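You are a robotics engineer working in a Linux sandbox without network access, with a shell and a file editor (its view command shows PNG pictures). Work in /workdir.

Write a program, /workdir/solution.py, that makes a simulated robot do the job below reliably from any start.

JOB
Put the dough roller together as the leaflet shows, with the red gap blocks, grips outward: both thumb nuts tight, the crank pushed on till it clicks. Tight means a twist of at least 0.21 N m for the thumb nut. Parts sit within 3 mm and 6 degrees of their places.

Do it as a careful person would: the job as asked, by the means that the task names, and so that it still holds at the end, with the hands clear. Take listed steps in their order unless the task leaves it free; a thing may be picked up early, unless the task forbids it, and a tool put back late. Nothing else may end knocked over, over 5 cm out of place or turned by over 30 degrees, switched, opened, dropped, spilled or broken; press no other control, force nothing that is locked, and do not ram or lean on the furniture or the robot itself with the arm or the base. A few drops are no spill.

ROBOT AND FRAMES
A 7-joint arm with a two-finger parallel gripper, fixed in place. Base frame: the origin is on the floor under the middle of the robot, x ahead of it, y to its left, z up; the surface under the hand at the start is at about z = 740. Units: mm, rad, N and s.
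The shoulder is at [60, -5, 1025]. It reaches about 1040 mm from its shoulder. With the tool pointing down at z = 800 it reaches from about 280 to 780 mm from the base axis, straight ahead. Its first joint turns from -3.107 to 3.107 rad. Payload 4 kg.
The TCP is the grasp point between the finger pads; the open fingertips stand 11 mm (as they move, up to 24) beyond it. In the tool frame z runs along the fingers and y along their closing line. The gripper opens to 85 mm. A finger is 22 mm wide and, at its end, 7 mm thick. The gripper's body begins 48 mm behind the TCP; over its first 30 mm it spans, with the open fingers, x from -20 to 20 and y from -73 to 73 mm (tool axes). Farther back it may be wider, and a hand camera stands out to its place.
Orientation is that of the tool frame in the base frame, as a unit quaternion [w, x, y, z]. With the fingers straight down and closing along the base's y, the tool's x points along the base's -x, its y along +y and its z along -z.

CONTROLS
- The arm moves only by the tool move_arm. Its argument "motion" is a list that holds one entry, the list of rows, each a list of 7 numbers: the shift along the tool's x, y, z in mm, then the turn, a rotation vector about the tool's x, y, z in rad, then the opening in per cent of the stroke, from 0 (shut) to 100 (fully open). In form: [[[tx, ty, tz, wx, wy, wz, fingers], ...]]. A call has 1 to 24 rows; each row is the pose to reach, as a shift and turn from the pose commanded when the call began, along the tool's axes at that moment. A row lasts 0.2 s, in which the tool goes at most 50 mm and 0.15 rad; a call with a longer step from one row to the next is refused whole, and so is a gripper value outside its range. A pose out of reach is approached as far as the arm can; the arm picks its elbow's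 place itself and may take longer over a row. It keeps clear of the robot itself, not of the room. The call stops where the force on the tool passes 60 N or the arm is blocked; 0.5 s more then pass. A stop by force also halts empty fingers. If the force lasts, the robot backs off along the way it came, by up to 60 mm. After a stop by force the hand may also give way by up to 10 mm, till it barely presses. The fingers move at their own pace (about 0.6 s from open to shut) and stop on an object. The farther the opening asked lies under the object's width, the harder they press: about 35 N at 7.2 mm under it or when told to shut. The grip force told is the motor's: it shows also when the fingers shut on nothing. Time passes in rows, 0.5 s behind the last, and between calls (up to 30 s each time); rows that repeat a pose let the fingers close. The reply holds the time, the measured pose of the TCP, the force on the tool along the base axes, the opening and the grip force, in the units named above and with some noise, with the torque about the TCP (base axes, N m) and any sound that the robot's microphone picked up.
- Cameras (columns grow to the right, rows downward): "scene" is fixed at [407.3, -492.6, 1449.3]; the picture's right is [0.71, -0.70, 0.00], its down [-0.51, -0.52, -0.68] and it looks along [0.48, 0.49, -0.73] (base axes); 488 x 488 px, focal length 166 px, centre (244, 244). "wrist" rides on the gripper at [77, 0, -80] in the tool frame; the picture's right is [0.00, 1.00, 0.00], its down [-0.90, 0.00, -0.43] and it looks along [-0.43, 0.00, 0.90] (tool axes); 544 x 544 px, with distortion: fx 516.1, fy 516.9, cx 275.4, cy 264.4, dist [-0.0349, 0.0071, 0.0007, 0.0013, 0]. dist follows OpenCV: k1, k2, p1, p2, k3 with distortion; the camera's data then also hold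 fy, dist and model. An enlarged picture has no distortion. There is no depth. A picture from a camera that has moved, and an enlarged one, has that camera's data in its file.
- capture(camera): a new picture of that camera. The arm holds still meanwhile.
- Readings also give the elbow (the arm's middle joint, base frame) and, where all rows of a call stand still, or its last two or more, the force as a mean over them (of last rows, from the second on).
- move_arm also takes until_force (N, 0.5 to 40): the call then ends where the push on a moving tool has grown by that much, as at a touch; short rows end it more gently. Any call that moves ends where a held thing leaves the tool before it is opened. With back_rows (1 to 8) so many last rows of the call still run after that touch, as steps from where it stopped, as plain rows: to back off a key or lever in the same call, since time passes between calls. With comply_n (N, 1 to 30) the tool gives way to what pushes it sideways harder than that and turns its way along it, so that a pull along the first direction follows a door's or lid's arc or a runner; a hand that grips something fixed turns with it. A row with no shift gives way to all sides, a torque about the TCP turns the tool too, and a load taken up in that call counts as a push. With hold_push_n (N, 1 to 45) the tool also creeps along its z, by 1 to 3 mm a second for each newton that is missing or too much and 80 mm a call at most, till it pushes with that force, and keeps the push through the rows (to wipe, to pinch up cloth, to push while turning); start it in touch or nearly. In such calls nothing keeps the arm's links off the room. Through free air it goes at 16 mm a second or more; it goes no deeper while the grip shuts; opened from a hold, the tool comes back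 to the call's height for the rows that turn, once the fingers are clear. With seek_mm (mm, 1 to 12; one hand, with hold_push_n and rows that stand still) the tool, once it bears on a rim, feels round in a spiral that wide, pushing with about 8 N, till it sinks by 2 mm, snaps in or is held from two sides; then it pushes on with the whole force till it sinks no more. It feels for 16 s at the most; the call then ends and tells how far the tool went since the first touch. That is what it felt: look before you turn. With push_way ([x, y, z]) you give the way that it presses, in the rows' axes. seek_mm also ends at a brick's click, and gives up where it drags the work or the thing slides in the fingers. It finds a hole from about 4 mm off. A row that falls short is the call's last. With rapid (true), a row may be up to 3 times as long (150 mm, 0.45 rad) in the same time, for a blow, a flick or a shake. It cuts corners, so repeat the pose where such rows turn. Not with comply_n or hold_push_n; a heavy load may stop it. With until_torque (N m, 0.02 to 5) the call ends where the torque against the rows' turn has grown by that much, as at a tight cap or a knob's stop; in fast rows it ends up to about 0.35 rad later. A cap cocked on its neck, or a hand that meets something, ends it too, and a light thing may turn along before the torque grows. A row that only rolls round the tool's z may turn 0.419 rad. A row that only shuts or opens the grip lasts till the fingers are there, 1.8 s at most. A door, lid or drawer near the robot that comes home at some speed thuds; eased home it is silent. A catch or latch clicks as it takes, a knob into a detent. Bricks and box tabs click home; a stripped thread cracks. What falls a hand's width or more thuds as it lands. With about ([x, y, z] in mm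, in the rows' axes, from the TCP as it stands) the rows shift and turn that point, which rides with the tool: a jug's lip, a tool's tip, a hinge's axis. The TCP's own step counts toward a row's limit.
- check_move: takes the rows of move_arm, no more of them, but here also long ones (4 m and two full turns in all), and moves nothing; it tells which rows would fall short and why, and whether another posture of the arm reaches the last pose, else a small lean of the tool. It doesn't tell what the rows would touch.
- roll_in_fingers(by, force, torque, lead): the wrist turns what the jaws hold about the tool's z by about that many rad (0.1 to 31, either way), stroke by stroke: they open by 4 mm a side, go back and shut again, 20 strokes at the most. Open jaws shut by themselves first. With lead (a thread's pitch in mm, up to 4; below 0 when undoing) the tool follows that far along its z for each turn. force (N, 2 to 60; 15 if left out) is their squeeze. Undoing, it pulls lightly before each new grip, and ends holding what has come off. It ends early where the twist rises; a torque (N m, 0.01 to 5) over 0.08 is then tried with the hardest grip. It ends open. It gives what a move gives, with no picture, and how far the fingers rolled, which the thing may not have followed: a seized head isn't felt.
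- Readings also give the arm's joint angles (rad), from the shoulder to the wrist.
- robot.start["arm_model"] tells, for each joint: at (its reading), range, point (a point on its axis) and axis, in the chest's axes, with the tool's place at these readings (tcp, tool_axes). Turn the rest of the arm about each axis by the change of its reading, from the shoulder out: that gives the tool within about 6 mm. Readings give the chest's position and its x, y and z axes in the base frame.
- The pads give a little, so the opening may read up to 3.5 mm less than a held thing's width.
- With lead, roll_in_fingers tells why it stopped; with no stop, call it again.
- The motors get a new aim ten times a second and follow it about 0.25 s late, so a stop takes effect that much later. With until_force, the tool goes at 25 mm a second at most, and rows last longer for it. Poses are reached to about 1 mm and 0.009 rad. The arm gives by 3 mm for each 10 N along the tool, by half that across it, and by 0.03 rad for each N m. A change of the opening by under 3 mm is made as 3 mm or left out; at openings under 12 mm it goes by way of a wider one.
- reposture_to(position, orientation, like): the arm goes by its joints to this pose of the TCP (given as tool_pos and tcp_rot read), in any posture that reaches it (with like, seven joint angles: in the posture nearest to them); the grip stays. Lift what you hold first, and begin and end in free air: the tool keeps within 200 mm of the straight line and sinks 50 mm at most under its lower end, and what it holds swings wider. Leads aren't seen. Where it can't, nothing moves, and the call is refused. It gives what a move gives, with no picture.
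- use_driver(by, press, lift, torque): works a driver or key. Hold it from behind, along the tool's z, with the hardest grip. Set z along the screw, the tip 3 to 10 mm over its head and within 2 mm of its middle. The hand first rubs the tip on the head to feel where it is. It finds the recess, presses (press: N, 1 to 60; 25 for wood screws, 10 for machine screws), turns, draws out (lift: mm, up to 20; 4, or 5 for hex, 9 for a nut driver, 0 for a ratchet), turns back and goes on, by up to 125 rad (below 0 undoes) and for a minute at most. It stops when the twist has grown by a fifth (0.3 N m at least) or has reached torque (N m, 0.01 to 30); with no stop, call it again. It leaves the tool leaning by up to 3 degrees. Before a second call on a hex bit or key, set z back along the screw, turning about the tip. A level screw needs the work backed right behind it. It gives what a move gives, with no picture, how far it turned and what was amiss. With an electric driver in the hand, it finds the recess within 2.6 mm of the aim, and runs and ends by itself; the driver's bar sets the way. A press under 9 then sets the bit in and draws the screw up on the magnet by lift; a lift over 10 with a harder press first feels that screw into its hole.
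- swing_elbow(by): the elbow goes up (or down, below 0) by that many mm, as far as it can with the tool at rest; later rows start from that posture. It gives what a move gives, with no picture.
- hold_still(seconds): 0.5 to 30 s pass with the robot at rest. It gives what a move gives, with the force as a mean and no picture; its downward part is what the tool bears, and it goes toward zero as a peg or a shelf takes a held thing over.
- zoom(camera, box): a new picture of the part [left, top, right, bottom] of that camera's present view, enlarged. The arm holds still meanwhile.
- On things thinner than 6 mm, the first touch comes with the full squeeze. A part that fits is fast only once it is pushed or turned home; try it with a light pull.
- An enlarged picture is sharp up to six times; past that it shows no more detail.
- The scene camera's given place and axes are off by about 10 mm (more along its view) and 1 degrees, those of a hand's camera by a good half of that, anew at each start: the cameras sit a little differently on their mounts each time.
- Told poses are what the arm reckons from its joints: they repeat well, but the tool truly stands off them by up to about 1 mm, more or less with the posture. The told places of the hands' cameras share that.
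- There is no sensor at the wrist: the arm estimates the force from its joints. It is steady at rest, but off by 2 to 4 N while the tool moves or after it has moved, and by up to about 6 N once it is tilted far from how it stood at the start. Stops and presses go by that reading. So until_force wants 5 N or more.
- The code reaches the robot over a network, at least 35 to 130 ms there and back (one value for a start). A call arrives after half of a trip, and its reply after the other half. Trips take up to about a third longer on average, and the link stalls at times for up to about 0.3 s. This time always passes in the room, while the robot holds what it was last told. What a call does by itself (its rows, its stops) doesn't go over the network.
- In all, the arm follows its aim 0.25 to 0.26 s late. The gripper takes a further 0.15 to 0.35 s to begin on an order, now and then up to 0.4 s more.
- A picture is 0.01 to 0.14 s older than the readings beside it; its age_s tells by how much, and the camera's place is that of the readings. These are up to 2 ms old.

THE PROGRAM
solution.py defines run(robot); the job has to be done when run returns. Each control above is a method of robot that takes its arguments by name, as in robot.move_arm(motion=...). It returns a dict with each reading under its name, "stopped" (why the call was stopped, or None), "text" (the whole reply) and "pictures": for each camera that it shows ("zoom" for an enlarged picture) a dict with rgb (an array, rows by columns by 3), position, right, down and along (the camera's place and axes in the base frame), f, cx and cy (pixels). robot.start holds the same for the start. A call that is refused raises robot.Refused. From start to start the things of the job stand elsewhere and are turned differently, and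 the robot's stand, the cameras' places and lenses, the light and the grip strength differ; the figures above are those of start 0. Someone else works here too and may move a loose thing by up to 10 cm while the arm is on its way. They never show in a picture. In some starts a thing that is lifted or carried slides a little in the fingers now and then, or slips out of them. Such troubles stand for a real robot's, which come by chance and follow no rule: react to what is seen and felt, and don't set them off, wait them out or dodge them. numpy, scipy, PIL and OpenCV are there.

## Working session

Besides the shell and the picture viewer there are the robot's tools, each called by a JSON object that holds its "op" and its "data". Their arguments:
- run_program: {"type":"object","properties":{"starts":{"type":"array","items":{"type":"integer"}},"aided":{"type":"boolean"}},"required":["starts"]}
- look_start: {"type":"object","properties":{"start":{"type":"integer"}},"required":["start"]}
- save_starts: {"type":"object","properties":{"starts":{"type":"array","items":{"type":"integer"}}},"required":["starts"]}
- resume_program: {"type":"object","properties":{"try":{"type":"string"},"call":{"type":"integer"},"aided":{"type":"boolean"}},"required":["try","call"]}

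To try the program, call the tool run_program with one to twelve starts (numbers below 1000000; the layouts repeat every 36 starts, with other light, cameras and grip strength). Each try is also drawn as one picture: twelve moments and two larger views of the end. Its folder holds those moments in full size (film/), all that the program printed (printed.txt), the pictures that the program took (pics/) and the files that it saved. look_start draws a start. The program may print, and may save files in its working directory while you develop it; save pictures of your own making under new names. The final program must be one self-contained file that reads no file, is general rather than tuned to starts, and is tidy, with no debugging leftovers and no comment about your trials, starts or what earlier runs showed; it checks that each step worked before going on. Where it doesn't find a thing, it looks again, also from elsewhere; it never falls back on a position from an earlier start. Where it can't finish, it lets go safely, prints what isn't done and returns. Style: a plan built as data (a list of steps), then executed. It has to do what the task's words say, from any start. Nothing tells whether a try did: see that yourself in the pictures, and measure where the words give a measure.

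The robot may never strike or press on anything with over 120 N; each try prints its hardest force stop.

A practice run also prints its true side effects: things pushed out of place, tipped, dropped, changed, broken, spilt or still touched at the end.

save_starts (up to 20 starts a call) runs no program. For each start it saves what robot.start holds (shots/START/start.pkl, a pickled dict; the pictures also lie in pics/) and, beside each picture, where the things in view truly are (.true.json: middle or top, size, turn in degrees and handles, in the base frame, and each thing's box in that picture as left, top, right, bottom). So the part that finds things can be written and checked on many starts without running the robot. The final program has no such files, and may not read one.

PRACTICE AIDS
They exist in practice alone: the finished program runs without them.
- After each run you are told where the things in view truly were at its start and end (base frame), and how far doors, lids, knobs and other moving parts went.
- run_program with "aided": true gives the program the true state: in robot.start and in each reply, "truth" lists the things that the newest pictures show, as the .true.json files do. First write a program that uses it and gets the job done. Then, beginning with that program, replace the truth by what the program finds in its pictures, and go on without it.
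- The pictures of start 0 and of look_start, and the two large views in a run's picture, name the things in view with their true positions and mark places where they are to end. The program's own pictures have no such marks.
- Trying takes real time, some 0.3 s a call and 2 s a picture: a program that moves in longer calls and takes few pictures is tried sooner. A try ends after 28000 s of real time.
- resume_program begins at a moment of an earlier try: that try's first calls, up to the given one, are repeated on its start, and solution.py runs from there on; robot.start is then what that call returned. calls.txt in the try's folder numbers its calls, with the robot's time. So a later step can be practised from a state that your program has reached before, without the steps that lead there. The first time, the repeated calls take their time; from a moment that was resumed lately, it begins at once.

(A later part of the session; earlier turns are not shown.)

```bash
cd /workdir && cat src/h_scout.py src/j_plan.py
```

```text
# ---------------------------------------------------------------- moving about and looking

STOCK = [("leaflet", 1), ("frame", 1), ("bridge", 1), ("board", 2), ("wooden roller", 1), ("steel roller", 1),
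         ("red block", 2), ("blue block", 2), ("thumb nut", 2), ("crank", 1), ("feed table", 1)]
SEEN = 0.36
HIGH, EASY_JOINTS = (650, 0, 1120), [0, 0.2, 0, 1.7, 0, 0.5, 0]


class Scout:
    """Moves the arm through free air, and keeps the bench up to date from the hand camera."""

    def __init__(self, robot):
        self.robot, self.arm, self.bench = robot, Arm(robot), Bench(robot.start["pictures"]["scene"]["position"])
        self.camera = Camera(robot.start["pictures"]["wrist"], self.arm.tool)
        self.load, self.width, self.origin = None, 0, None

    def route(self, goal):
        def unbumped(legs):
            path = dense([arm.aim, *sum(legs, [])], 14, 7)
            return not any(max(gap(T, bump)) < 20 for bump in arm.bumps for T in path)

        arm = self.arm
        routes = filter(unbumped, self.bench.routes(arm.aim, arm.roll, goal, arm.opening, self.load))
        return next((legs for legs in itertools.islice(routes, 4) if not legs or arm.reaches(sum(legs, []))), None)

    def travel(self, goal):
        """Goes to the goal if there is a way, in short stages: on a long one the elbow would sink to the side."""
        arm, legs = self.arm, self.route(goal)
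        for leg in legs or ():
            poses = dense(thinned([arm.aim, *leg]), 45 if self.load is None else 32, 8)
            for stage in batches(poses, 6):
                arm.go(*stage)
                arm.raise_elbow()
        return legs is not None

    def compose(self):
        """Brings the empty arm back to the posture that its ways are planned for: elbow up, and no joint flipped."""
        for lean in (45, 60, 20):
            start, goal = (tool_at(HIGH, downward(Y, -lean), roll) for roll in (self.arm.roll, 0))
            if self.arm.twist > 65 and self.travel(start):
                note("twisted", self.arm.joints)  # dev
                self.arm.reposture(goal, EASY_JOINTS)
                note("reposture", lean, self.arm.joints)  # dev

    def look(self, point=None, radius=1e4):
        if self.load is not None:
            self.load[0].pose = self.arm.tool @ self.load[1]
        window = self.camera.window(self.arm.tool, self.arm.tool[:3, 3] if point is None else point, radius)
        picture = self.robot.zoom(camera="wrist", box=window)["pictures"]["zoom"]
        return View(picture, self.camera, self.arm.tool, self.arm.opening)

    def survey(self, ahead=0):
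        """Pictures of the whole table from above."""
        views, side = [], np.sign(self.arm.tool[1, 3] + 0.01)
        if self.bench.hand_room(self.arm.tool, self.arm.opening) < 9:
            self.arm.follow([within_reach(shift(0, 0, 30) @ self.arm.aim @ shift(0, 0, -50))], 10, until_force=9)
        for k, y in enumerate((265 * side, 0, -265 * side)):
            for x, z, lean in [(640, 1290, 10), (560, 1270, 40)][::-1 if k == 1 else 1]:
                for more in (0, 6, 12):
                    tool = turn(X, y / 36) @ turn(Y, -lean - more) @ turn(Z, 180) @ DOWN
                    if self.travel(shift((x + ahead - 5 * more, y, z) - (tool @ self.camera.on_tool)[:3, 3]) @ tool):
                        views.append(self.look())
                        break
        if not views:
            raise Trouble("the arm can't get over the table")
        return views

    def viewpoints(self, point, distance, eyes, target):
        """Poses of the tool that aim the camera at the point from other sides than `eyes`, the handiest first."""
        out, options = unit((point - SHOULDER) * (1, 1, 0)), []
        marks = apply(target.pose, target.shape.core)
        for lean, roll in itertools.product((0, 12, 24, 36), range(-150, 151, 30)):
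            tool = tool_at(point, out * np.sin(np.radians(lean)) - Z * np.cos(np.radians(lean)), roll)
            camera = tool @ self.camera.on_tool @ self.camera.mount
            eye = point - distance * camera[:3, 2]
            tool = shift(eye - camera[:3, 3]) @ tool
            if (14 < angle(eye - point, Z) < 50 and all(angle(eye - point, e - point) > 30 for e in eyes)
                    and reachable(tool, 4)):
                hidden = np.any([shape.hides(apply(inv(T), eye), apply(inv(T), marks), -0.5)
                                 for shape, T in self.bench.others(target)] or [marks[:, 0] * 0], axis=0).mean()
                options.append((lean + 0.15 * abs(roll - self.arm.roll) + 0.1 * abs(roll) + 150 * hidden, tool))
        tools = (tool for _, tool in sorted(options, key=lambda option: option[0]))
        return (tool for tool in tools if self.bench.hand_room(tool, self.arm.opening, far=20) > 18)

    def views_of(self, thing, count=2, distance=270, radius=None, eyes=()):
        views = []
        self.compose()
        for _ in range(count):
            tools = self.viewpoints(thing.middle, distance, [*eyes, *(view.eye for view in views)], thing)
            if any(map(self.travel, itertools.islice(tools, 8))):
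                views.append(self.look(thing.middle, radius or thing.shape.radius + 28))
        return views or ([] if eyes else self.survey())

    def stock_up(self, views, stock=STOCK, lost=None):
        """Finds in views of the whole table those things of the stock that aren't known; tells whether all are now."""
        bench = self.bench
        for name, count in stock:
            while len(bench.named(name)) < count:
                score, T = find(views, KINDS[name], bench.others(lost), bench.top)
                note("stock", name, score, T)  # dev
                if score < SEEN:
                    break
                if name == "board":
                    T = fit(views, BOARD_SHAPE, level(T), bench.others(lost), prior=level_prior(level(T), 0.2, 0.05))
                bench.things.append(Thing(KINDS[name], T))
        bench.place_cradles()
        return all(len(bench.named(name)) == count for name, count in stock)

    def take_stock(self):
        """Surveys the table, calibrates the camera on the fingers and the frame, and finds all things."""
        bench, views, spare = self.bench, self.survey(), [-70, 50]
        find_pads(views[::2])
        self.camera.table[:] = np.median(np.concatenate([view.tones[~view.covered()] for view in views]), 0)
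        bench.set_top(table_top(views))
        while not self.stock_up(views, STOCK[:2]) and spare:
            views += self.survey(spare.pop())
        if not bench.named("frame"):
            raise Trouble("the frame was not found")
        close = self.views_of(bench.frame, 4, 370, 160)
        bench.frame.pose = calibrate(self.camera.mount, views, close, FRAME, level(bench.frame.pose))
        note("calibrated", offset(np.eye(4), self.camera.mount), agreement(close, FRAME, bench.frame.pose))  # dev
        while not self.stock_up(views) and spare:
            views += self.survey(spare.pop())

    def review(self, lost):
        """After a thing has moved: surveys the table, and finds anew what else isn't seen in its place. Gives the views."""
        def stands(thing):
            fixed = thing is lost or thing.seat is not None or thing.name in ("leaflet", "frame", "cradles")
            return fixed or thing.name != "board" and merit(views, thing.kind, thing.pose, bench.others(thing, lost)) > 0.42

        bench, views = self.bench, self.survey()
        if agreement(views, FRAME, bench.frame.pose, bench.others(bench.frame)) < 0.3:
            self.follow_frame()
        bench.things = [thing for thing in bench.things if stands(thing)]
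        self.stock_up(views, lost=lost)
        return views

    def find_again(self, thing):
        """Looks for a thing that isn't where it was: all over the table, and from closer where it was."""
        def weighed(score, T):
            far = T is None or np.linalg.norm(apply(T, kind.shape.middle) - thing.middle) > 170
            return score * (0.85 if far else 1), T

        bench, kind, best = self.bench, thing.kind, (0, None)
        close = self.views_of(thing, 3, 400, 1e4)
        wide = self.review(thing)
        others, top = bench.others(thing), bench.top & (np.linalg.norm(GRID, axis=2) < 900)
        for looks in (lambda: close, lambda: wide, lambda: self.survey(-70)):
            views = looks()
            best = best_of([best, weighed(*find(views, kind, others, top))])
            note("find again", thing.name, *best)  # dev
            if best[0] < kind.sure + 0.1:
                score, T = find_askew(views, kind, others, bench.lookalikes(thing), top)
                best = best_of([best, weighed(0.85 * score, T)])
                note("find askew", thing.name, *best)  # dev
            if best[0] >= kind.sure - 0.08:
                break
        if best[0] < SEEN / 2:
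            raise Trouble(f"the {thing.name} was not found")
        thing.pose = best[1]

    def inspect(self, thing):
        """Measures a loose part from close by: as it lay or usually lies, else at any slant."""
        bench, kind = self.bench, thing.kind
        for attempt in range(3):
            views, others, before = self.views_of(thing), bench.others(thing), thing.pose
            foot = lowest(kind.shape, before)
            searches = [([*kind.rests, (before[2, :3], foot)], 22)]
            searches += [(lying(kind.askew, [z]), max(0.4 * kind.shape.radius, 14)) for z in (TABLE, BOARD, max(foot, BOARD + 12))]
            score, T = best_of((locate(views, kind, rests, thing.middle, span, others, bench.lookalikes(thing))
                                for rests, span in searches), kind.sure + 0.08)
            note("inspect", thing.name, score, T)  # dev
            if score > kind.sure - 0.04 * attempt:
                if kind.shape is STEEL:
                    T = max((T @ twin for twin in spun(Z, 180)), key=lambda U: agreement(views, SPLINE, U, others))
                thing.pose = fit(views, kind.shape, T, others, (2, 1.2, 0.8, 0.6))
                show(views, [(kind.shape, thing.pose)], others)  # dev
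                moves = apply(thing.pose, [0 * Z, kind.shape.middle]) - apply(before, [0 * Z, kind.shape.middle])
                if attempt == 0 and np.linalg.norm(moves[:, :2], axis=1).min() > 14:
                    self.review(thing)
                return
            self.find_again(thing)
        raise Trouble(f"the {thing.name} could not be made out")

    def measure_frame(self, views):
        """Fits the frame to the views; tells whether they bear it out."""
        frame = self.bench.frame
        others = self.bench.others(frame)
        T = fit(views, FRAME, frame.pose, others, prior=near(frame.pose, (6, 6, 1), (0.15, 0.15, 3)))
        score = agreement(views, FRAME, T, others)
        note("frame", score, offset(frame.pose, T))  # dev
        if score > 0.33:
            self.bench.move_frame(T)
        return score > 0.33

    def follow_frame(self):
        """Finds the frame anew after it has been moved."""
        frame = self.bench.frame
        loose = [(thing.shape, thing.pose) for thing in self.bench.things if thing.seat is None and thing is not frame]
        score, T = find(self.views_of(frame, 2, 450, 1e4), frame.kind._replace(tint=None), loose, self.bench.top)
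        note("follow frame", score, T)  # dev
        if score < 0.3:
            raise Trouble("the frame was not found")
        self.bench.move_frame(level(T))
        self.measure_frame(self.views_of(frame, 2, 370, 160))


def level(T):
    """The pose set flat on the table."""
    return shift(*T[:2, 3], TABLE) @ turn(Z, heading(T[:3, 0]))


# ---------------------------------------------------------------- the plan

# seats: the part's right poses in the frame's axes; axis: its own axis whose lean tells whether it sits square;
# it goes in against `way` by the skill `finish`, from `mouth` mm out, and its guides have it from `guided` mm on;
# early: how far before the seat it may be let go to slide home; lean: the most that the tool may lean;
# do: what carries the step out and checks it
Step = namedtuple("Step", "title part seats axis finish mouth guided way early lean do",
                  defaults=(Z, (0,), 80, Fitter.build_in))
ENDS = ((1, "crank side"), (-1, "other side"))
CRANK_SEATS = [shift(107.7, SLOT_Y, STEEL_Z) @ twin for twin in spun(X, 15)]
PLAN = [
    Step("steel roller into the slots", "steel roller", [shift(0, SLOT_Y, STEEL_Z)], X, Fitter.lower, 74, 30),
    *(Step(f"red gap block into its slot, grip outward, {end}", "red block",
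           [shift(side * 81.6, SLOT_Y, BLOCK_Z) @ turn(Z, 90 - 90 * side)], unit([1, 0, 1]), Fitter.lower, 61, 44,
           early=(0, 10, 20, 30, 40), lean=52) for side, end in ENDS),
    Step("wooden roller into the slots", "wooden roller", [shift(0, SLOT_Y, WOOD_Z)], X, Fitter.lower, 34, 12),
    Step("bridge onto the studs", "bridge", [shift(0, SLOT_Y, CHEEK_TOP)], Z, Fitter.lower, 29, 11),
    *(Step(f"thumb nut tight on its stud, {end}", "thumb nut", [shift(side * CHEEK_X, SLOT_Y - side * STUD_Y, 130)], Z,
           Fitter.screw_on, 21, 11, lean=7) for side, end in ENDS),
    Step("feed table into its sockets", "feed table", [shift(0, SOCKET_Y, 14)], Z, Fitter.lower, 23, 5),
    Step("crank pushed on till it clicks", "crank", CRANK_SEATS, X, Fitter.push_on, 23, 11, way=X),
    Step("crank's handle straight down", "crank", CRANK_SEATS, X, None, 1, 0, way=X, do=Fitter.hang_crank),
]


def run(robot):
    worker, left = Fitter(robot), list(PLAN)
    try:
        if not restore(worker, left):  # dev
            worker.take_stock()
        while left:
            keep(worker, left)  # dev
            left[0].do(worker, left[0])
            left.pop(0)
    except (Trouble, robot.Refused) as trouble:
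        print(f"Stopped: {trouble}. Not done: {'; '.join(step.title for step in left)}.")
```

```bash
cd /workdir && cat src/i_work.py
```

```text
# ---------------------------------------------------------------- handling the parts

NUDGES = [(0, 0), (1.3, 0), (-1.3, 0), (0, 1.4), (0, -1.4), (2.5, 1), (-2.5, -1), (-1, 2.5), (1, -2.5)]
THREAD_PITCH, THREAD_TURN, NUT_TORQUE = 1.25, 36, 0.36


class Carrier(Scout):
    """Picks parts up, keeps track of them in the fingers, and puts them down."""

    def seat_spots(self, step):
        frame = self.bench.frame.pose
        way = frame[:3, :3] @ step.way
        return [Spot(shift(way * early) @ frame @ seat, way, step.mouth - early, early / 2, step.lean, early)
                for seat in step.seats for early in step.early]

    def plan_carry(self, thing, step):
        """A grasp, how to take the part with it, where to bring it, and whether that is its seat."""
        bench, arm = self.bench, self.arm
        self.compose()
        planner = Planner(bench, thing, self.seat_spots(step))
        for _ in range(120):
            carry = planner.first_carry()
            if not carry:
                break
            grasp, (pick, put) = planner.grasps[carry[0][1]], (planner.holds[pair] for pair in carry)
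            lifted, poised = (shift(hold.spot.way * hold.spot.mouth) @ hold.tool for hold in (pick, put))
            there = self.route(pick.back)
            way = None if there is None else sum(there, []) + [pick.tool, lifted]
            if way is None or not arm.reaches(way):
                planner.costs[carry[0]] = np.inf
                continue
            routes = bench.routes(lifted, roll_of(lifted), poised, grasp.width, (thing, inv(grasp.tool)))
            if any(arm.reaches(way + sum(legs, []) + [put.tool]) for legs in itertools.islice(routes, 3)):
                note("plan", thing.name, "site", carry[1][0], "width", grasp.width, "cost", float(grasp.cost), pick.cost, put.cost, "lean", lean_of(pick.tool), lean_of(put.tool), "roll", roll_of(pick.tool), roll_of(put.tool), "early", put.spot.early, "open", pick.opening, put.opening, "tries", _, len(planner.holds), "chain", len(planner.cheapest_chain()) // 2)  # dev
                return grasp, pick, put, carry[1][0] == 1
            planner.costs[carry[1]] = np.inf
        raise Trouble(f"no way was found to carry the {thing.name}")

    def sight(self, thing):
        """Looks at a part from just before it; gives the motion from where it was thought to be to where it is seen."""
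        view, others = self.look(thing.middle, thing.shape.radius + 20), self.bench.others(thing)
        T = fit([view], thing.shape, thing.pose, others, (3, 2, 1.2, 0.8, 0.6), near(thing.pose, 1, 1.5))
        score = merit([view], thing.kind, T, others)
        note("before grasp", score, offset(thing.pose, T))  # dev
        show([view], [(thing.shape, T)], others)  # dev
        if score < 0.25 and view.shows(thing.shape, thing.pose, others):
            raise Trouble(f"the {thing.name} is no longer where it was")
        return T @ inv(thing.pose) if score >= 0.25 else np.eye(4)

    def take_hold(self, thing, grasp, hold):
        arm = self.arm
        thing.pose, self.origin = hold.spot.part, hold.spot
        if not self.travel(hold.back):
            raise Trouble(f"the hand can't get to the {thing.name}")
        change = self.sight(thing)
        thing.pose, tool, back = change @ thing.pose, change @ hold.tool, change @ hold.back
        arm.asked = hold.opening
        arm.go(back)
        arm.grip(hold.opening)
        if arm.follow([tool], 8, until_force=9) and gap(arm.tool, tool)[0] > 2:
            self.bench.missed.append(tool)
            arm.go(back)
            raise Trouble(f"the hand met something on its way to the {thing.name}")
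        arm.grip(0)
        note("gripped", arm.opening, arm.reply["finger_force"], arm.force, offset(np.eye(4), inv(arm.tool) @ tool))  # dev
        along_pads = (inv(arm.tool) @ tool)[:3, 3] * (1, 0, 1)
        self.load, self.width = (thing, shift(along_pads) @ inv(grasp.tool)), grasp.width
        if not self.holding() or arm.opening > grasp.width + 1.5:
            self.bench.missed.append(tool)
            self.let_go(hold)
            raise Trouble(f"the fingers missed the {thing.name}")

    def holding(self):
        return self.load is not None and self.arm.opening > max(self.width - 8, self.width / 2)

    def lift(self, spot):
        arm = self.arm
        if arm.follow([shift(spot.way * spot.mouth) @ arm.aim], 12, until_force=22) or not self.holding():
            raise Trouble(f"the {self.load[0].name} didn't come along")
        self.load[0].fast, self.load[0].turned = False, 0
        note("lifted", arm.opening, arm.force)  # dev

    def measure_load(self, view):
        """Finds how the part sits in the fingers now, also if it has slid in them."""
        (thing, held), tool = self.load, self.arm.tool
        shape, others = thing.shape, self.bench.others(thing)
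        if not self.holding():
            raise Trouble(f"the {thing.name} has slipped out")

        def settled(T, reaches):
            T = fit([view], shape, T, others, reaches, near(T, (3, 1, 3), (3, 6, 2), tool))
            colour = colour_overlap(view, thing.kind, T, zone) if shape is RED else 0.8
            return agreement([view], shape, T, others, 0) + (colour - 0.8) / 2, T

        zone = ~view.covered(self.bench.lookalikes(thing))
        kept = settled(tool @ held, (4, 2.5, 1.5, 1, 0.6))
        slid = best_of(settled(T, (2.5, 1.5, 1, 0.6)) for T in search_in_hand(view, thing.kind, held))
        score, T = slid if slid[0] > kept[0] + 0.08 else kept
        note("in hand", kept[0], offset(held, inv(tool) @ kept[1]), "or", slid[0], *(["SLID", offset(held, inv(tool) @ T)] if T is slid[1] else []))  # dev
        if score > 0.35:
            self.load, thing.pose = (thing, inv(tool) @ T), T

    def hold_for(self, spots):
        """The best way to bring the part, as it sits in the fingers, to any of the spots, or None."""
        thing, held = self.load
        return best_hold(self.bench, thing, twinned(thing, spots), Grasp(inv(held), self.width, 0))

    def poise(self, hold, step=None):
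        """Brings the held part just before its spot, set right by pictures; gives the hold as it stands then."""
        arm, bench, thing = self.arm, self.bench, self.load[0]
        for _ in range(3):
            spot, before = hold.spot, bench.frame.pose
            if not self.travel(shift(spot.way * spot.mouth) @ hold.tool):
                break
            view = self.look()
            self.measure_load(view)
            if step is not None and self.measure_frame([view]):
                change = bench.frame.pose @ inv(before)
                spot = spot._replace(part=change @ spot.part, way=change[:3, :3] @ spot.way)
            show([view], [(thing.shape, thing.pose), (FRAME, bench.frame.pose)], bench.others(bench.frame))  # dev
            tool = spot.part @ inv(self.load[1])
            if max(gap(tool, hold.tool)) < 4:
                return hold._replace(spot=spot)
            hold = self.hold_for([spot] if step is None else self.seat_spots(step))
            note("new hold", None if hold is None else hold.cost)  # dev
            if hold is None:
                break
        raise Trouble(f"the {thing.name} can't be brought to its place")

    def short_of(self, spot):
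        """How far (mm) the held part still is from the spot, along its way."""
        return ((self.arm.tool @ self.load[1])[:3, 3] - spot.part[:3, 3]) @ spot.way

    def feed_in(self, spot, force, beyond):
        """Moves the held part along its way till it bears on something; gives how far it is from the spot."""
        self.arm.follow([shift(-spot.way * beyond) @ spot.part @ inv(self.load[1])], 5, until_force=force)
        note("fed in", self.short_of(spot), self.arm.force, self.arm.reply["stopped"])  # dev
        if not self.holding():
            raise Trouble(f"the {self.load[0].name} has slipped out")
        return self.short_of(spot)

    def let_go(self, hold):
        arm, (thing, held) = self.arm, self.load
        thing.pose, self.load = arm.tool @ held, None
        arm.grip(hold.opening)
        arm.follow(map(within_reach, between(arm.aim, shift(hold.back[:3, 3] - hold.tool[:3, 3]) @ arm.aim, 15, 5)), 15)
        self.open_wide()

    def open_wide(self):
        if self.arm.asked < STROKE and self.bench.hand_room(self.arm.tool, STROKE) > 4:
            self.arm.grip(STROKE)

    def put_down(self, hold):
        hold = self.poise(hold)
        self.feed_in(hold.spot, 7, 12)
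        self.let_go(hold)

    def free_hand(self):
        """After trouble: puts a held part down in a free place, and opens the fingers clear of things."""
        arm, bench = self.arm, self.bench
        if self.holding():
            thing = self.load[0]
            try:
                hold = self.hold_for(parking_spots(bench, thing)) or self.hold_for([self.origin])
                if hold is not None:
                    self.put_down(hold)
            except Trouble:
                pass
        if self.holding():
            arm.follow([shift(0, 0, TABLE - lowest(thing.shape, arm.tool @ self.load[1])) @ arm.aim], 8, until_force=7)
            self.let_go(Hold(0, None, arm.aim, arm.opening + 10, arm.aim @ shift(0, 0, -50)))
        elif self.load is not None:
            thing, held = self.load
            thing.pose, self.load = arm.tool @ held, None
            thing.pose = shift(0, 0, TABLE + 10 - lowest(thing.shape, thing.pose)) @ thing.pose
            arm.grip(self.width + 8)
            arm.follow([within_reach(shift(0, 0, 40) @ arm.aim)], 15, until_force=15)
        self.open_wide()


class Fitter(Carrier):
    """Builds the parts in. Each of the skills `lower`, `screw_on` and `push_on` begins with the part before its seat."""

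    def enter(self, hold, step, force):
        """Feeds the held part in till its guides have it, feeling round if it bears on a rim; gives the spot so found."""
        arm, frame = self.arm, self.bench.frame.pose[:3, :3]
        across = frame @ (np.c_[X, Y] if step.way[2] else np.c_[Z, Y])
        for nudge in NUDGES:
            spot = hold.spot._replace(part=shift(across @ nudge) @ hold.spot.part)
            if self.short_of(spot) + spot.early > step.guided:
                arm.go(shift(spot.way * spot.mouth) @ spot.part @ inv(self.load[1]), mm=10)
            short = self.feed_in(spot, force, 0 if spot.early else 2.5)
            if short + spot.early < step.guided:
                return spot
            arm.go(shift(spot.way * (spot.mouth - short)) @ arm.aim, mm=10)
            self.measure_load(self.look())
        raise Trouble(f"the {self.load[0].name} doesn't go in")

    def lower(self, hold, step):
        spot = self.enter(hold, step, 9)
        if self.short_of(spot) > 3:
            self.feed_in(spot, 12, 0)
        self.let_go(hold)

    def straighten(self):
        """Sets the hand as upright over the nut on its stud as the arm reaches: a leaning one makes the nut bind."""
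        arm, (nut, held) = self.arm, self.load
        lay, pivot = arm.aim @ held, shift(apply(arm.aim @ held, (0, 0, 10)))
        upright = pivot @ swing(arm.aim[:3, 2], -Z) @ inv(pivot) @ arm.aim
        tools = [tool for tool in between(arm.aim, upright, 5, 0.3) if reachable(tool, 3)]
        if tools and gap(arm.aim, tools[-1])[1] > 1.2:
            arm.grip(self.width + 8)
            arm.go(tools[-1])
            self.load = nut, inv(arm.aim) @ lay

    def screw_on(self, hold, step):
        arm, nut = self.arm, self.load[0]
        self.enter(hold, step, 7)
        self.straighten()
        for _ in range(6):
            reply = arm.take(self.robot.roll_in_fingers(by=31, force=20, torque=NUT_TORQUE, lead=THREAD_PITCH))
            note("rolled", self.short_of(hold.spot), lean_of(arm.tool), reply["text"])  # dev
            nut.turned += reply["fingers rolled"]
            nut.fast = "torque asked" in (reply["stopped"] or "") and nut.turned > THREAD_TURN
            if nut.fast or nut.turned > THREAD_TURN + 12:
                break
        self.let_go(hold)

    def push_on(self, hold, step):
        arm, crank = self.arm, self.load[0]
        arm.heard.clear()
        spot = self.enter(hold, step, 10)
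        for force, beyond in ((20, 3), (30, 6), (30, 9)):
            if not arm.heard:
                self.feed_in(spot, force, beyond)
        note("pushed", arm.heard)  # dev
        crank.fast = any("snap" in sound or "click" in sound for sound in arm.heard)
        arm.follow([shift(spot.way * max(self.short_of(spot), 0)) @ spot.part @ inv(self.load[1])], 3)
        self.let_go(hold)

    def misfit(self, thing, step):
        """How far (mm) the part is from its seat: along the way in, and else (with 2 degrees of lean for a mm)."""
        T = inv(self.bench.frame.pose) @ thing.pose
        misfits = []
        for seat in step.seats:
            off = T[:3, 3] - seat[:3, 3]
            lean = min(angle(T[:3, :3] @ step.axis, (seat @ twin)[:3, :3] @ step.axis) for twin in HANDLING[thing.name].twins)
            misfits.append((max(np.linalg.norm(np.cross(off, step.way)), lean / 2), off @ step.way))
        across, along = min(misfits)
        return along, across

    def in_place(self, thing, step):
        along, across = self.misfit(thing, step)
        return abs(along) < 2.6 and across < (4.5 if thing.fast else 2.8)

    def look_at_seat(self, thing, step):
        """Measures the part if it sits in its seat or on the way into it, twice if in doubt; tells whether it does."""
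        bench, views = self.bench, []
        for _ in range(2):
            views += self.views_of(thing, 2, 300, 140, [view.eye for view in views])
            if not self.measure_frame(views):
                self.follow_frame()
            frame, others = bench.frame.pose, bench.others(thing)
            guesses = [frame @ shift(step.way * out) @ seat for seat in step.seats for out in range(0, step.mouth, 6)]
            poses = [fit(views, thing.shape, T, others, (4, 2, 1.2, 0.8), near(T, 5, 8)) for T in guesses]
            score, T = best_of((merit(views, thing.kind, T, others), T) for T in poses)
            if score > 0.33:
                thing.pose = T
            note("at seat?", thing.name, score, *map(float, self.misfit(thing, step)))  # dev
            show(views, [(thing.shape, thing.pose), (FRAME, frame)], bench.others(bench.frame))  # dev
            if score < 0.2 or score > 0.33 and self.in_place(thing, step):
                break
        return score > 0.33

    def advance(self, thing, step):
        """Takes the part to its seat and fits it, or to a place from where it can be taken better."""
        along, across = self.misfit(thing, step)
        if along < step.guided and across < 4.5 and step.finish is not Fitter.lower:
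            spot = Spot(thing.pose, self.bench.frame.pose[:3, :3] @ step.way, 0, 0, step.lean)
            grasp, hold = best_grasp(self.bench, thing, spot)
            self.take_hold(thing, grasp, hold)
            seat = spot._replace(part=shift(-spot.way * along) @ thing.pose, mouth=step.mouth)
            return step.finish(self, hold._replace(spot=seat), step)
        grasp, pick, put, to_seat = self.plan_carry(thing, step)
        self.take_hold(thing, grasp, pick)
        self.lift(pick.spot)
        if to_seat:
            step.finish(self, self.poise(put, step), step)
        else:
            self.bench.missed.append(put.tool)
            self.put_down(put)

    def build_in(self, step):
        """Does one step of the plan, and sees that the part sits."""
        bench = self.bench
        loose = [thing for thing in bench.named(step.part) if thing.seat is None]
        if not loose:
            loose = [Thing(KINDS[step.part], shift(0, 0, 200) @ bench.frame.pose)]
            self.find_again(loose[0])
            bench.things += loose
        thing = min(loose, key=lambda thing: np.linalg.norm(thing.middle - bench.frame.middle))
        complaint = f"the {step.part} doesn't sit"
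        self.arm.bumps.clear()
        bench.missed.clear()
        for _ in range(9):
            try:
                along, across = self.misfit(thing, step)
                if not (across < 25 and along < step.mouth + 25 and self.look_at_seat(thing, step)):
                    self.inspect(thing)
                if self.in_place(thing, step) and (thing.fast or step.finish is Fitter.lower):
                    thing.seat = inv(bench.frame.pose) @ thing.pose
                    return
                self.advance(thing, step)
            except Trouble as trouble:
                note("TROUBLE", trouble, self.arm.tool)  # dev
                complaint = str(trouble)
                self.free_hand()
        raise Trouble(complaint)

    def nudge_crank(self, crank, degrees):
        """Pushes the crank's handle round with the shut fingertips: by that much, or as far as they get."""
        arm = self.arm
        arm.grip(0)
        for stroke in (np.clip(degrees, -most, most) for most in (100, 45, 20)):
            for path in itertools.islice(pushes(self.bench, crank, stroke), 4):
                if self.travel(path[0]) and arm.reaches(path[1:]):
                    change = self.sight(crank)
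                    note("nudge", float(stroke), lean_of(path[0]), roll_of(path[0]))  # dev
                    arm.follow([change @ tool for tool in path[1:-1]], 4, 4, until_force=14)
                    note("nudged", arm.force, arm.reply["stopped"])  # dev
                    arm.follow([arm.aim @ inv(path[-2]) @ path[-1]], 15, until_force=14)
                    crank.pose = crank.pose @ turn(X, stroke)
                    return self.open_wide()
        raise Trouble("the hand can't get at the crank")

    def hang_crank(self, step):
        """Brings the crank's handle straight down, as the leaflet shows it."""
        crank, complaint = self.bench.named(step.part)[0], "the crank's handle doesn't come down"
        crank.seat = None
        for _ in range(9):
            _, y, z = (inv(self.bench.frame.pose) @ crank.pose)[:3, 1]
            off = np.degrees(np.arctan2(y, -z))
            note("crank off", float(off))  # dev
            if abs(off) < 3.5:
                return
            try:
                self.nudge_crank(crank, np.sign(off) - off)
            except Trouble as trouble:
                note("TROUBLE", trouble, self.arm.tool)  # dev
                complaint = str(trouble)
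                self.free_hand()
            if not (self.look_at_seat(crank, step) and self.in_place(crank, step)):
                raise Trouble("the crank no longer sits")
        raise Trouble(complaint)
```

{"op": "run_program", "data": {"starts": [131,158,171,172,174,175,177,179,152,166,176,160]}}

```text
start 131: the program ran to its end; ended at 1192 s after 727 calls; force stops 0; side effects: none; picture: runs/031_start131/film.png
truly, at the start (base frame, mm): dough roller frame middle [574.0, -123.0, 813.0], turned -113.0 degrees; steel roller middle [713.0, -417.0, 768.0], turned 5.0 degrees; wooden roller middle [639.0, -433.0, 768.0], turned 5.0 degrees; feed table middle [541.0, -455.0, 789.0], turned 170.0 degrees; red gap block middle [594.0, 91.0, 764.0], turned 10.0 degrees; top bridge middle [522.0, 180.0, 765.0], turned 90.0 degrees; thumb nut middle [805.0, 24.0, 747.0], turned 98.0 degrees; thumb nut middle [687.0, 70.0, 757.0], turned -73.0 degrees; roller crank middle [605.0, 183.0, 761.0], turned 180.0 degrees; dough roller leaflet middle [355.0, -110.0, 873.0], turned 90.0 degrees
truly, at the end (base frame, mm): dough roller frame middle [574.0, -123.0, 813.0], turned -113.0 degrees; wooden roller middle [590.0, -130.0, 840.0], turned -23.0 degrees; feed table middle [541.0, -110.0, 793.0], turned -113.0 degrees; red gap block middle [558.0, -206.0, 820.0], turned -113.0 degrees; top bridge middle [590.0, -130.0, 861.0], turned 67.0 degrees; thumb nut middle [542.0, -191.0, 877.0], turned -62.0 degrees; roller crank middle [544.0, -240.0, 781.0], turned 153.0 degrees; dough roller leaflet middle [355.0, -110.0, 873.0], turned 90.0 degrees; roller board middle [620.0, -425.0, 755.0], turned 95.0 degrees

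start 158: the program ran to its end; ended at 1595 s after 1759 calls; force stops 0; side effects: none; picture: runs/031_start158/film.png
truly, at the start (base frame, mm): dough roller frame middle [547.0, -48.0, 813.0], turned -8.0 degrees; steel roller middle [659.0, -348.0, 768.0], turned -1.0 degrees; wooden roller middle [584.0, -356.0, 768.0], turned -1.0 degrees; feed table middle [480.0, -344.0, 789.0], turned 89.0 degrees; red gap block middle [614.0, 123.0, 764.0], turned -92.0 degrees; red gap block middle [542.0, 292.0, 764.0], turned 80.0 degrees; top bridge middle [468.0, 197.0, 765.0], turned 89.0 degrees; thumb nut middle [775.0, 131.0, 747.0], turned 57.0 degrees; thumb nut middle [670.0, 242.0, 757.0], turned -25.0 degrees; roller crank middle [556.0, 218.0, 761.0], turned 178.0 degrees; dough roller leaflet middle [305.0, -60.0, 873.0], turned 90.0 degrees; crank board middle [571.0, 214.0, 745.0], turned 88.0 degrees; blue gap block middle [617.0, 244.0, 763.0], turned -92.0 degrees; blue gap block middle [619.0, 301.0, 763.0], turned 88.0 degrees
truly, at the end (base frame, mm): dough roller frame middle [547.0, -48.0, 813.0], turned -8.0 degrees; steel roller middle [559.0, -32.0, 800.0], turned 82.0 degrees; wooden roller middle [550.0, -31.0, 840.0], turned 82.0 degrees; feed table middle [522.0, -80.0, 772.0], turned 169.0 degrees; red gap block middle [631.0, -43.0, 820.0], turned -8.0 degrees; red gap block middle [468.0, -19.0, 820.0], turned 172.0 degrees; top bridge middle [550.0, -31.0, 861.0], turned -9.0 degrees; thumb nut middle [478.0, 0.0, 877.0], turned -97.0 degrees; roller crank middle [556.0, 218.0, 761.0], turned 178.0 degrees; dough roller leaflet middle [305.0, -60.0, 873.0], turned 90.0 degrees; roller board middle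 [565.0, -346.0, 755.0], turned 89.0 degrees; crank board middle [571.0, 214.0, 745.0], turned 88.0 degrees; blue gap block middle [617.0, 244.0, 763.0], turned -92.0 degrees
Stopped: the feed table can't be brought to its place. Not done: feed table into its sockets; crank pushed on till it clicks; crank's handle straight down.

start 171: the program ran to its end; ended at 1038 s after 604 calls; force stops 0; side effects: none; picture: runs/031_start171/film.png
truly, at the start (base frame, mm): dough roller frame middle [681.0, -55.0, 813.0], turned 85.0 degrees; steel roller middle [713.0, -349.0, 768.0], turned 0.0 degrees; wooden roller middle [638.0, -359.0, 768.0], turned 0.0 degrees; feed table middle [518.0, -419.0, 789.0], turned 23.0 degrees; red gap block middle [620.0, 302.0, 764.0], turned -132.0 degrees; red gap block middle [597.0, 156.0, 764.0], turned -129.0 degrees; top bridge middle [475.0, 245.0, 760.0], turned 139.0 degrees; thumb nut middle [817.0, 81.0, 747.0], turned -121.0 degrees; thumb nut middle [707.0, 134.0, 757.0], turned 12.0 degrees; roller crank middle [604.0, 233.0, 761.0], turned -180.0 degrees
truly, at the end (base frame, mm): dough roller frame middle [681.0, -55.0, 813.0], turned 85.0 degrees; steel roller middle [664.0, -44.0, 800.0], turned -5.0 degrees; wooden roller middle [663.0, -54.0, 840.0], turned -5.0 degrees; feed table middle [715.0, -58.0, 793.0], turned 85.0 degrees; red gap block middle [670.0, 28.0, 820.0], turned 85.0 degrees; top bridge middle [664.0, -53.0, 861.0], turned 86.0 degrees; thumb nut middle [638.0, -127.0, 877.0], turned 166.0 degrees; thumb nut middle [690.0, 20.0, 877.0], turned -49.0 degrees; roller crank middle [673.0, 65.0, 781.0], turned -5.0 degrees; blue gap block middle [665.0, 261.0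, 763.0], turned -90.0 degrees; crank board middle [620.0, 230.0, 745.0], turned 90.0 degrees; dough roller leaflet middle [358.0, -127.0, 873.0], turned 88.0 degrees

start 172: the program ran to its end; ended at 919 s after 511 calls; force stops 0; side effects: none; picture: runs/031_start172/film.png
truly, at the start (base frame, mm): dough roller frame middle [542.0, -80.0, 813.0], turned 76.0 degrees; steel roller middle [664.0, -386.0, 768.0], turned 1.0 degrees; wooden roller middle [589.0, -398.0, 768.0], turned 1.0 degrees; feed table middle [431.0, -463.0, 764.0], turned 55.0 degrees; red gap block middle [686.0, 234.0, 764.0], turned 159.0 degrees; red gap block middle [446.0, 132.0, 764.0], turned -83.0 degrees; top bridge middle [425.0, 275.0, 760.0], turned 119.0 degrees; thumb nut middle [690.0, 66.0, 757.0], turned 80.0 degrees; thumb nut middle [646.0, 117.0, 757.0], turned -102.0 degrees; roller crank middle [550.0, 193.0, 761.0], turned 176.0 degrees; dough roller leaflet middle [299.0, -115.0, 873.0], turned 89.0 degrees; crank board middle [565.0, 188.0, 745.0], turned 86.0 degrees
truly, at the end (base frame, mm): dough roller frame middle [542.0, -80.0, 813.0], turned 76.0 degrees; steel roller middle [528.0, -66.0, 800.0], turned -14.0 degrees; wooden roller middle [526.0, -75.0, 840.0], turned 166.0 degrees; feed table middle [577.0, -89.0, 793.0], turned 76.0 degrees; red gap block middle [505.0, -155.0, 820.0], turned -104.0 degrees; red gap block middle [546.0, 4.0, 820.0], turned 76.0 degrees; top bridge middle [525.0, -75.0, 861.0], turned 76.0 degrees; thumb nut middle [563.0, -8.0, 877.0], turned -23.0 degrees; thumb nut middle [487.0, -143.0, 877.0], turned 175.0 degrees; roller crank middle [554.0, 40.0, 781.0], turned 167.0 degrees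; crank board middle [565.0, 188.0, 745.0], turned 86.0 degrees; blue gap block middle [616.0, 274.0, 763.0], turned 86.0 degrees; dough roller leaflet middle [299.0, -115.0, 873.0], turned 89.0 degrees

start 174: the program ran to its end; ended at 1590 s after 951 calls; force stops 0; side effects: none; picture: runs/031_start174/film.png
truly, at the start (base frame, mm): dough roller frame middle [583.0, -16.0, 813.0], turned -83.0 degrees; steel roller middle [664.0, -296.0, 768.0], turned -1.0 degrees; wooden roller middle [589.0, -305.0, 768.0], turned -1.0 degrees; feed table middle [454.0, -332.0, 774.0], turned -19.0 degrees; red gap block middle [656.0, 354.0, 764.0], turned 130.0 degrees; red gap block middle [572.0, 333.0, 764.0], turned 96.0 degrees; top bridge middle [469.0, 255.0, 765.0], turned 91.0 degrees; thumb nut middle [650.0, 183.0, 757.0], turned 25.0 degrees; thumb nut middle [693.0, 293.0, 757.0], turned -119.0 degrees; roller crank middle [551.0, 260.0, 761.0], turned -179.0 degrees; dough roller leaflet middle [309.0, 20.0, 873.0], turned 90.0 degrees; crank board middle [567.0, 257.0, 745.0], turned 91.0 degrees; blue gap block middle [611.0, 289.0, 763.0], turned -89.0 degrees; blue gap block middle [610.0, 347.0, 763.0], turned 91.0 degrees
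truly, at the end (base frame, mm): dough roller frame middle [583.0, -16.0, 813.0], turned -83.0 degrees; steel roller middle [601.0, -23.0, 800.0], turned -173.0 degrees; wooden roller middle [600.0, -14.0, 840.0], turned 7.0 degrees; feed table middle [339.0, 403.0, 758.0], turned -100.0 degrees; top bridge middle [600.0, -13.0, 861.0], turned -83.0 degrees; thumb nut middle [590.0, -91.0, 877.0], turned 35.0 degrees; thumb nut middle [610.0, 63.0, 877.0], turned -150.0 degrees; roller crank middle [551.0, 260.0, 761.0], turned -179.0 degrees; blue gap block middle [610.0, 347.0, 763.0], turned 91.0 degrees; crank board middle [567.0, 257.0, 745.0], turned 91.0 degrees; dough roller leaflet middle [309.0, 20.0, 873.0], turned 90.0 degrees
Stopped: stopped in row 6: the held thing left the tool. Not done: feed table into its sockets; crank pushed on till it clicks; crank's handle straight down.

start 175: the program ran to its end; ended at 1056 s after 556 calls; force stops 0; side effects: none; picture: runs/031_start175/film.png
truly, at the start (base frame, mm): dough roller frame middle [662.0, -58.0, 813.0], turned -85.0 degrees; steel roller middle [714.0, -340.0, 768.0], turned 0.0 degrees; wooden roller middle [639.0, -350.0, 768.0], turned 0.0 degrees; feed table middle [523.0, -253.0, 775.0], turned 109.0 degrees; red gap block middle [575.0, 94.0, 750.0], turned -105.0 degrees; red gap block middle [665.0, 210.0, 764.0], turned 90.0 degrees; top bridge middle [522.0, 230.0, 765.0], turned 90.0 degrees; thumb nut middle [749.0, 235.0, 757.0], turned 74.0 degrees; roller crank middle [605.0, 233.0, 761.0], turned 180.0 degrees; crank board middle [620.0, 230.0, 745.0], turned 90.0 degrees; blue gap block middle [665.0, 319.0, 763.0], turned 90.0 degrees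; blue gap block middle [665.0, 261.0, 763.0], turned -90.0 degrees
truly, at the end (base frame, mm): dough roller frame middle [661.0, -58.0, 813.0], turned -85.0 degrees; steel roller middle [680.0, -66.0, 800.0], turned -175.0 degrees; wooden roller middle [678.0, -56.0, 840.0], turned 5.0 degrees; feed table middle [626.0, -61.0, 793.0], turned -85.0 degrees; red gap block middle [686.0, -138.0, 820.0], turned -85.0 degrees; top bridge middle [679.0, -57.0, 861.0], turned -85.0 degrees; thumb nut middle [665.0, -133.0, 877.0], turned -49.0 degrees; roller crank middle [689.0, -175.0, 781.0], turned 6.0 degrees; roller board middle [619.0, -340.0, 755.0], turned 90.0 degrees; dough roller leaflet middle [351.0, -90.0, 873.0], turned 89.0 degrees

start 177: the program ran to its end; ended at 1118 s after 644 calls; force stops 0; side effects: none; picture: runs/031_start177/film.png
truly, at the start (base frame, mm): dough roller frame middle [585.0, -99.0, 813.0], turned -166.0 degrees; steel roller middle [660.0, -380.0, 768.0], turned 3.0 degrees; wooden roller middle [585.0, -394.0, 768.0], turned 3.0 degrees; feed table middle [442.0, -290.0, 762.0], turned 88.0 degrees; red gap block middle [559.0, 56.0, 764.0], turned -142.0 degrees; red gap block middle [540.0, 273.0, 764.0], turned 151.0 degrees; top bridge middle [462.0, 170.0, 765.0], turned 91.0 degrees; thumb nut middle [761.0, 87.0, 747.0], turned 129.0 degrees; thumb nut middle [643.0, 76.0, 757.0], turned 49.0 degrees; roller crank middle [545.0, 174.0, 761.0], turned -179.0 degrees; dough roller leaflet middle [303.0, -205.0, 873.0], turned 89.0 degrees; crank board middle [560.0, 171.0, 745.0], turned 91.0 degrees; blue gap block middle [605.0, 203.0, 763.0], turned -89.0 degrees
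truly, at the end (base frame, mm): dough roller frame middle [585.0, -100.0, 813.0], turned -166.0 degrees; steel roller middle [580.0, -119.0, 800.0], turned 104.0 degrees; wooden roller middle [590.0, -117.0, 840.0], turned 104.0 degrees; feed table middle [576.0, -65.0, 793.0], turned -166.0 degrees; red gap block middle [510.0, -136.0, 820.0], turned -166.0 degrees; top bridge middle [589.0, -117.0, 861.0], turned 14.0 degrees; thumb nut middle [667.0, -118.0, 877.0], turned 5.0 degrees; roller crank middle [474.0, -146.0, 781.0], turned 103.0 degrees; dough roller leaflet middle [303.0, -205.0, 873.0], turned 89.0 degrees; roller board middle [566.0, -385.0, 755.0], turned 93.0 degrees; crank board middle [560.0, 171.0, 745.0], turned 91.0 degrees

start 179: the program ran to its end; ended at 1056 s after 620 calls; force stops 0; side effects: none; picture: runs/031_start179/film.png
truly, at the start (base frame, mm): dough roller frame middle [581.0, -74.0, 813.0], turned -87.0 degrees; steel roller middle [714.0, -340.0, 768.0], turned 0.0 degrees; wooden roller middle [639.0, -350.0, 768.0], turned 0.0 degrees; feed table middle [443.0, -419.0, 762.0], turned 126.0 degrees; red gap block middle [670.0, 164.0, 764.0], turned -173.0 degrees; red gap block middle [576.0, 78.0, 750.0], turned 171.0 degrees; top bridge middle [522.0, 230.0, 765.0], turned 90.0 degrees; thumb nut middle [770.0, 124.0, 752.0], turned 88.0 degrees; thumb nut middle [771.0, 180.0, 749.0], turned 112.0 degrees; roller crank middle [605.0, 233.0, 761.0], turned 180.0 degrees; crank board middle [620.0, 230.0, 745.0], turned 90.0 degrees; blue gap block middle [665.0, 261.0, 763.0], turned -90.0 degrees; dough roller leaflet middle [362.0, -76.0, 873.0], turned 91.0 degrees; blue gap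 block middle [665.0, 319.0, 763.0], turned 90.0 degrees
truly, at the end (base frame, mm): dough roller frame middle [581.0, -74.0, 813.0], turned -87.0 degrees; steel roller middle [599.0, -82.0, 800.0], turned -177.0 degrees; wooden roller middle [598.0, -72.0, 840.0], turned 3.0 degrees; feed table middle [544.0, -75.0, 793.0], turned -87.0 degrees; red gap block middle [603.0, -154.0, 820.0], turned -87.0 degrees; top bridge middle [598.0, -72.0, 861.0], turned -87.0 degrees; thumb nut middle [582.0, -149.0, 877.0], turned 88.0 degrees; thumb nut middle [615.0, 3.0, 877.0], turned 26.0 degrees; roller crank middle [604.0, -191.0, 781.0], turned -178.0 degrees; roller board middle [618.0, -340.0, 755.0], turned 90.0 degrees; dough roller leaflet middle [362.0, -76.0, 873.0], turned 91.0 degrees

start 152: the program ran to its end; ended at 978 s after 522 calls; force stops 0; side effects: none; picture: runs/031_start152/film.png
truly, at the start (base frame, mm): dough roller frame middle [628.0, -52.0, 813.0], turned 21.0 degrees; steel roller middle [714.0, -340.0, 768.0], turned 0.0 degrees; wooden roller middle [639.0, -350.0, 768.0], turned 0.0 degrees; feed table middle [491.0, -410.0, 784.0], turned 51.0 degrees; red gap block middle [633.0, 159.0, 764.0], turned 135.0 degrees; red gap block middle [745.0, 270.0, 764.0], turned 96.0 degrees; top bridge middle [506.0, 175.0, 760.0], turned 88.0 degrees; thumb nut middle [714.0, 168.0, 757.0], turned -159.0 degrees; roller crank middle [604.0, 233.0, 761.0], turned 180.0 degrees; dough roller leaflet middle [355.0, -60.0, 873.0], turned 90.0 degrees; roller board middle [620.0, -340.0, 755.0], turned 90.0 degrees
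truly, at the end (base frame, mm): dough roller frame middle [627.0, -52.0, 813.0], turned 21.0 degrees; steel roller middle [630.0, -32.0, 800.0], turned -69.0 degrees; wooden roller middle [621.0, -36.0, 840.0], turned 111.0 degrees; feed table middle [640.0, -85.0, 793.0], turned 21.0 degrees; red gap block middle [697.0, -6.0, 820.0], turned 21.0 degrees; red gap block middle [544.0, -65.0, 820.0], turned -159.0 degrees; top bridge middle [621.0, -35.0, 861.0], turned 21.0 degrees; thumb nut middle [698.0, -27.0, 877.0], turned -11.0 degrees; thumb nut middle [544.0, -43.0, 877.0], turned -135.0 degrees; roller crank middle [732.0, 7.0, 781.0], turned -69.0 degrees; crank board middle [620.0, 230.0, 745.0], turned 90.0 degrees; blue gap block middle [665.0, 261.0, 763.0], turned -90.0 degrees; dough roller leaflet middle [355.0, -60.0, 873.0], turned 90.0 degrees; blue gap block middle [665.0, 319.0, 763.0], turned 90.0 degrees; roller board middle [620.0, -340.0, 755.0], turned 90.0 degrees

start 166: the program ran to its end; ended at 1036 s after 557 calls; force stops 0; side effects: none; picture: runs/031_start166/film.png
truly, at the start (base frame, mm): dough roller frame middle [688.0, -54.0, 813.0], turned -173.0 degrees; steel roller middle [755.0, -314.0, 768.0], turned 2.0 degrees; wooden roller middle [681.0, -327.0, 768.0], turned 2.0 degrees; feed table middle [581.0, -309.0, 789.0], turned 6.0 degrees; red gap block middle [550.0, 76.0, 750.0], turned -160.0 degrees; red gap block middle [757.0, 308.0, 764.0], turned -80.0 degrees; top bridge middle [563.0, 232.0, 765.0], turned 88.0 degrees; roller crank middle [646.0, 233.0, 761.0], turned 178.0 degrees; dough roller leaflet middle [405.0, -60.0, 873.0], turned 90.0 degrees; roller board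 middle [661.0, -318.0, 755.0], turned 92.0 degrees
truly, at the end (base frame, mm): dough roller frame middle [688.0, -54.0, 813.0], turned -173.0 degrees; steel roller middle [681.0, -72.0, 800.0], turned 97.0 degrees; wooden roller middle [691.0, -71.0, 840.0], turned 98.0 degrees; feed table middle [683.0, -19.0, 793.0], turned 7.0 degrees; red gap block middle [609.0, -81.0, 820.0], turned -172.0 degrees; top bridge middle [689.0, -71.0, 861.0], turned 7.0 degrees; roller crank middle [572.0, -87.0, 781.0], turned -81.0 degrees; dough roller leaflet middle [405.0, -60.0, 873.0], turned 90.0 degrees; roller board middle [660.0, -318.0, 755.0], turned 92.0 degrees; crank board middle [661.0, 229.0, 745.0], turned 88.0 degrees

start 176: the program ran to its end; ended at 1256 s after 712 calls; force stops 0; side effects: none; picture: runs/031_start176/film.png
truly, at the start (base frame, mm): dough roller frame middle [627.0, -88.0, 813.0], turned -150.0 degrees; steel roller middle [714.0, -340.0, 768.0], turned 0.0 degrees; wooden roller middle [639.0, -350.0, 768.0], turned 0.0 degrees; feed table middle [445.0, -355.0, 762.0], turned 54.0 degrees; red gap block middle [574.0, 100.0, 753.0], turned -95.0 degrees; red gap block middle [597.0, 175.0, 764.0], turned 23.0 degrees; top bridge middle [509.0, 341.0, 760.0], turned 6.0 degrees; thumb nut middle [750.0, 114.0, 752.0], turned 18.0 degrees; roller crank middle [596.0, 245.0, 761.0], turned 178.0 degrees; dough roller leaflet middle [355.0, -60.0, 873.0], turned 90.0 degrees; roller board middle [620.0, -340.0, 755.0], turned 90.0 degrees
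truly, at the end (base frame, mm): dough roller frame middle [627.0, -88.0, 813.0], turned -150.0 degrees; steel roller middle [628.0, -107.0, 800.0], turned 120.0 degrees; wooden roller middle [636.0, -104.0, 840.0], turned 120.0 degrees; feed table middle [609.0, -57.0, 793.0], turned -150.0 degrees; red gap block middle [565.0, -144.0, 820.0], turned -149.0 degrees; top bridge middle [636.0, -103.0, 861.0], turned 30.0 degrees; thumb nut middle [711.0, -82.0, 877.0], turned -72.0 degrees; thumb nut middle [561.0, -124.0, 877.0], turned -50.0 degrees; roller crank middle [533.0, -163.0, 781.0], turned -59.0 degrees; roller board middle [618.0, -340.0, 755.0], turned 90.0 degrees; dough roller leaflet middle [355.0, -60.0, 873.0], turned 90.0 degrees

start 160: the program ran to its end; ended at 1035 s after 551 calls; force stops 0; side effects: none; picture: runs/031_start160/film.png
truly, at the start (base frame, mm): dough roller frame middle [647.0, -102.0, 813.0], turned 178.0 degrees; steel roller middle [665.0, -372.0, 768.0], turned -2.0 degrees; wooden roller middle [590.0, -379.0, 768.0], turned -2.0 degrees; feed table middle [512.0, -437.0, 789.0], turned -90.0 degrees; red gap block middle [480.0, 53.0, 756.0], turned -67.0 degrees; red gap block middle [662.0, 255.0, 764.0], turned 137.0 degrees; top bridge middle [473.0, 201.0, 765.0], turned 93.0 degrees; thumb nut middle [632.0, 129.0, 757.0], turned 178.0 degrees; thumb nut middle [688.0, 11.0, 747.0], turned -102.0 degrees; roller crank middle [555.0, 208.0, 761.0], turned -177.0 degrees; dough roller leaflet middle [306.0, -102.0, 873.0], turned 91.0 degrees; roller board middle [571.0, -369.0, 755.0], turned 88.0 degrees
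truly, at the end (base frame, mm): dough roller frame middle [647.0, -102.0, 813.0], turned 178.0 degrees; steel roller middle [637.0, -119.0, 800.0], turned 88.0 degrees; wooden roller middle [647.0, -120.0, 840.0], turned 88.0 degrees; feed table middle [648.0, -66.0, 793.0], turned 178.0 degrees; red gap block middle [565.0, -117.0, 820.0], turned 178.0 degrees; top bridge middle [646.0, -120.0, 861.0], turned -2.0 degrees; thumb nut middle [721.0, -142.0, 877.0], turned 164.0 degrees; thumb nut middle [573.0, -97.0, 877.0], turned -114.0 degrees; roller crank middle [528.0, -116.0, 781.0], turned -91.0 degrees; dough roller leaflet middle [306.0, -102.0, 873.0], turned 91.0 degrees; roller board middle [570.0, -369.0, 755.0], turned 88.0 degrees; crank board middle [571.0, 206.0, 745.0], turned 93.0 degrees
```

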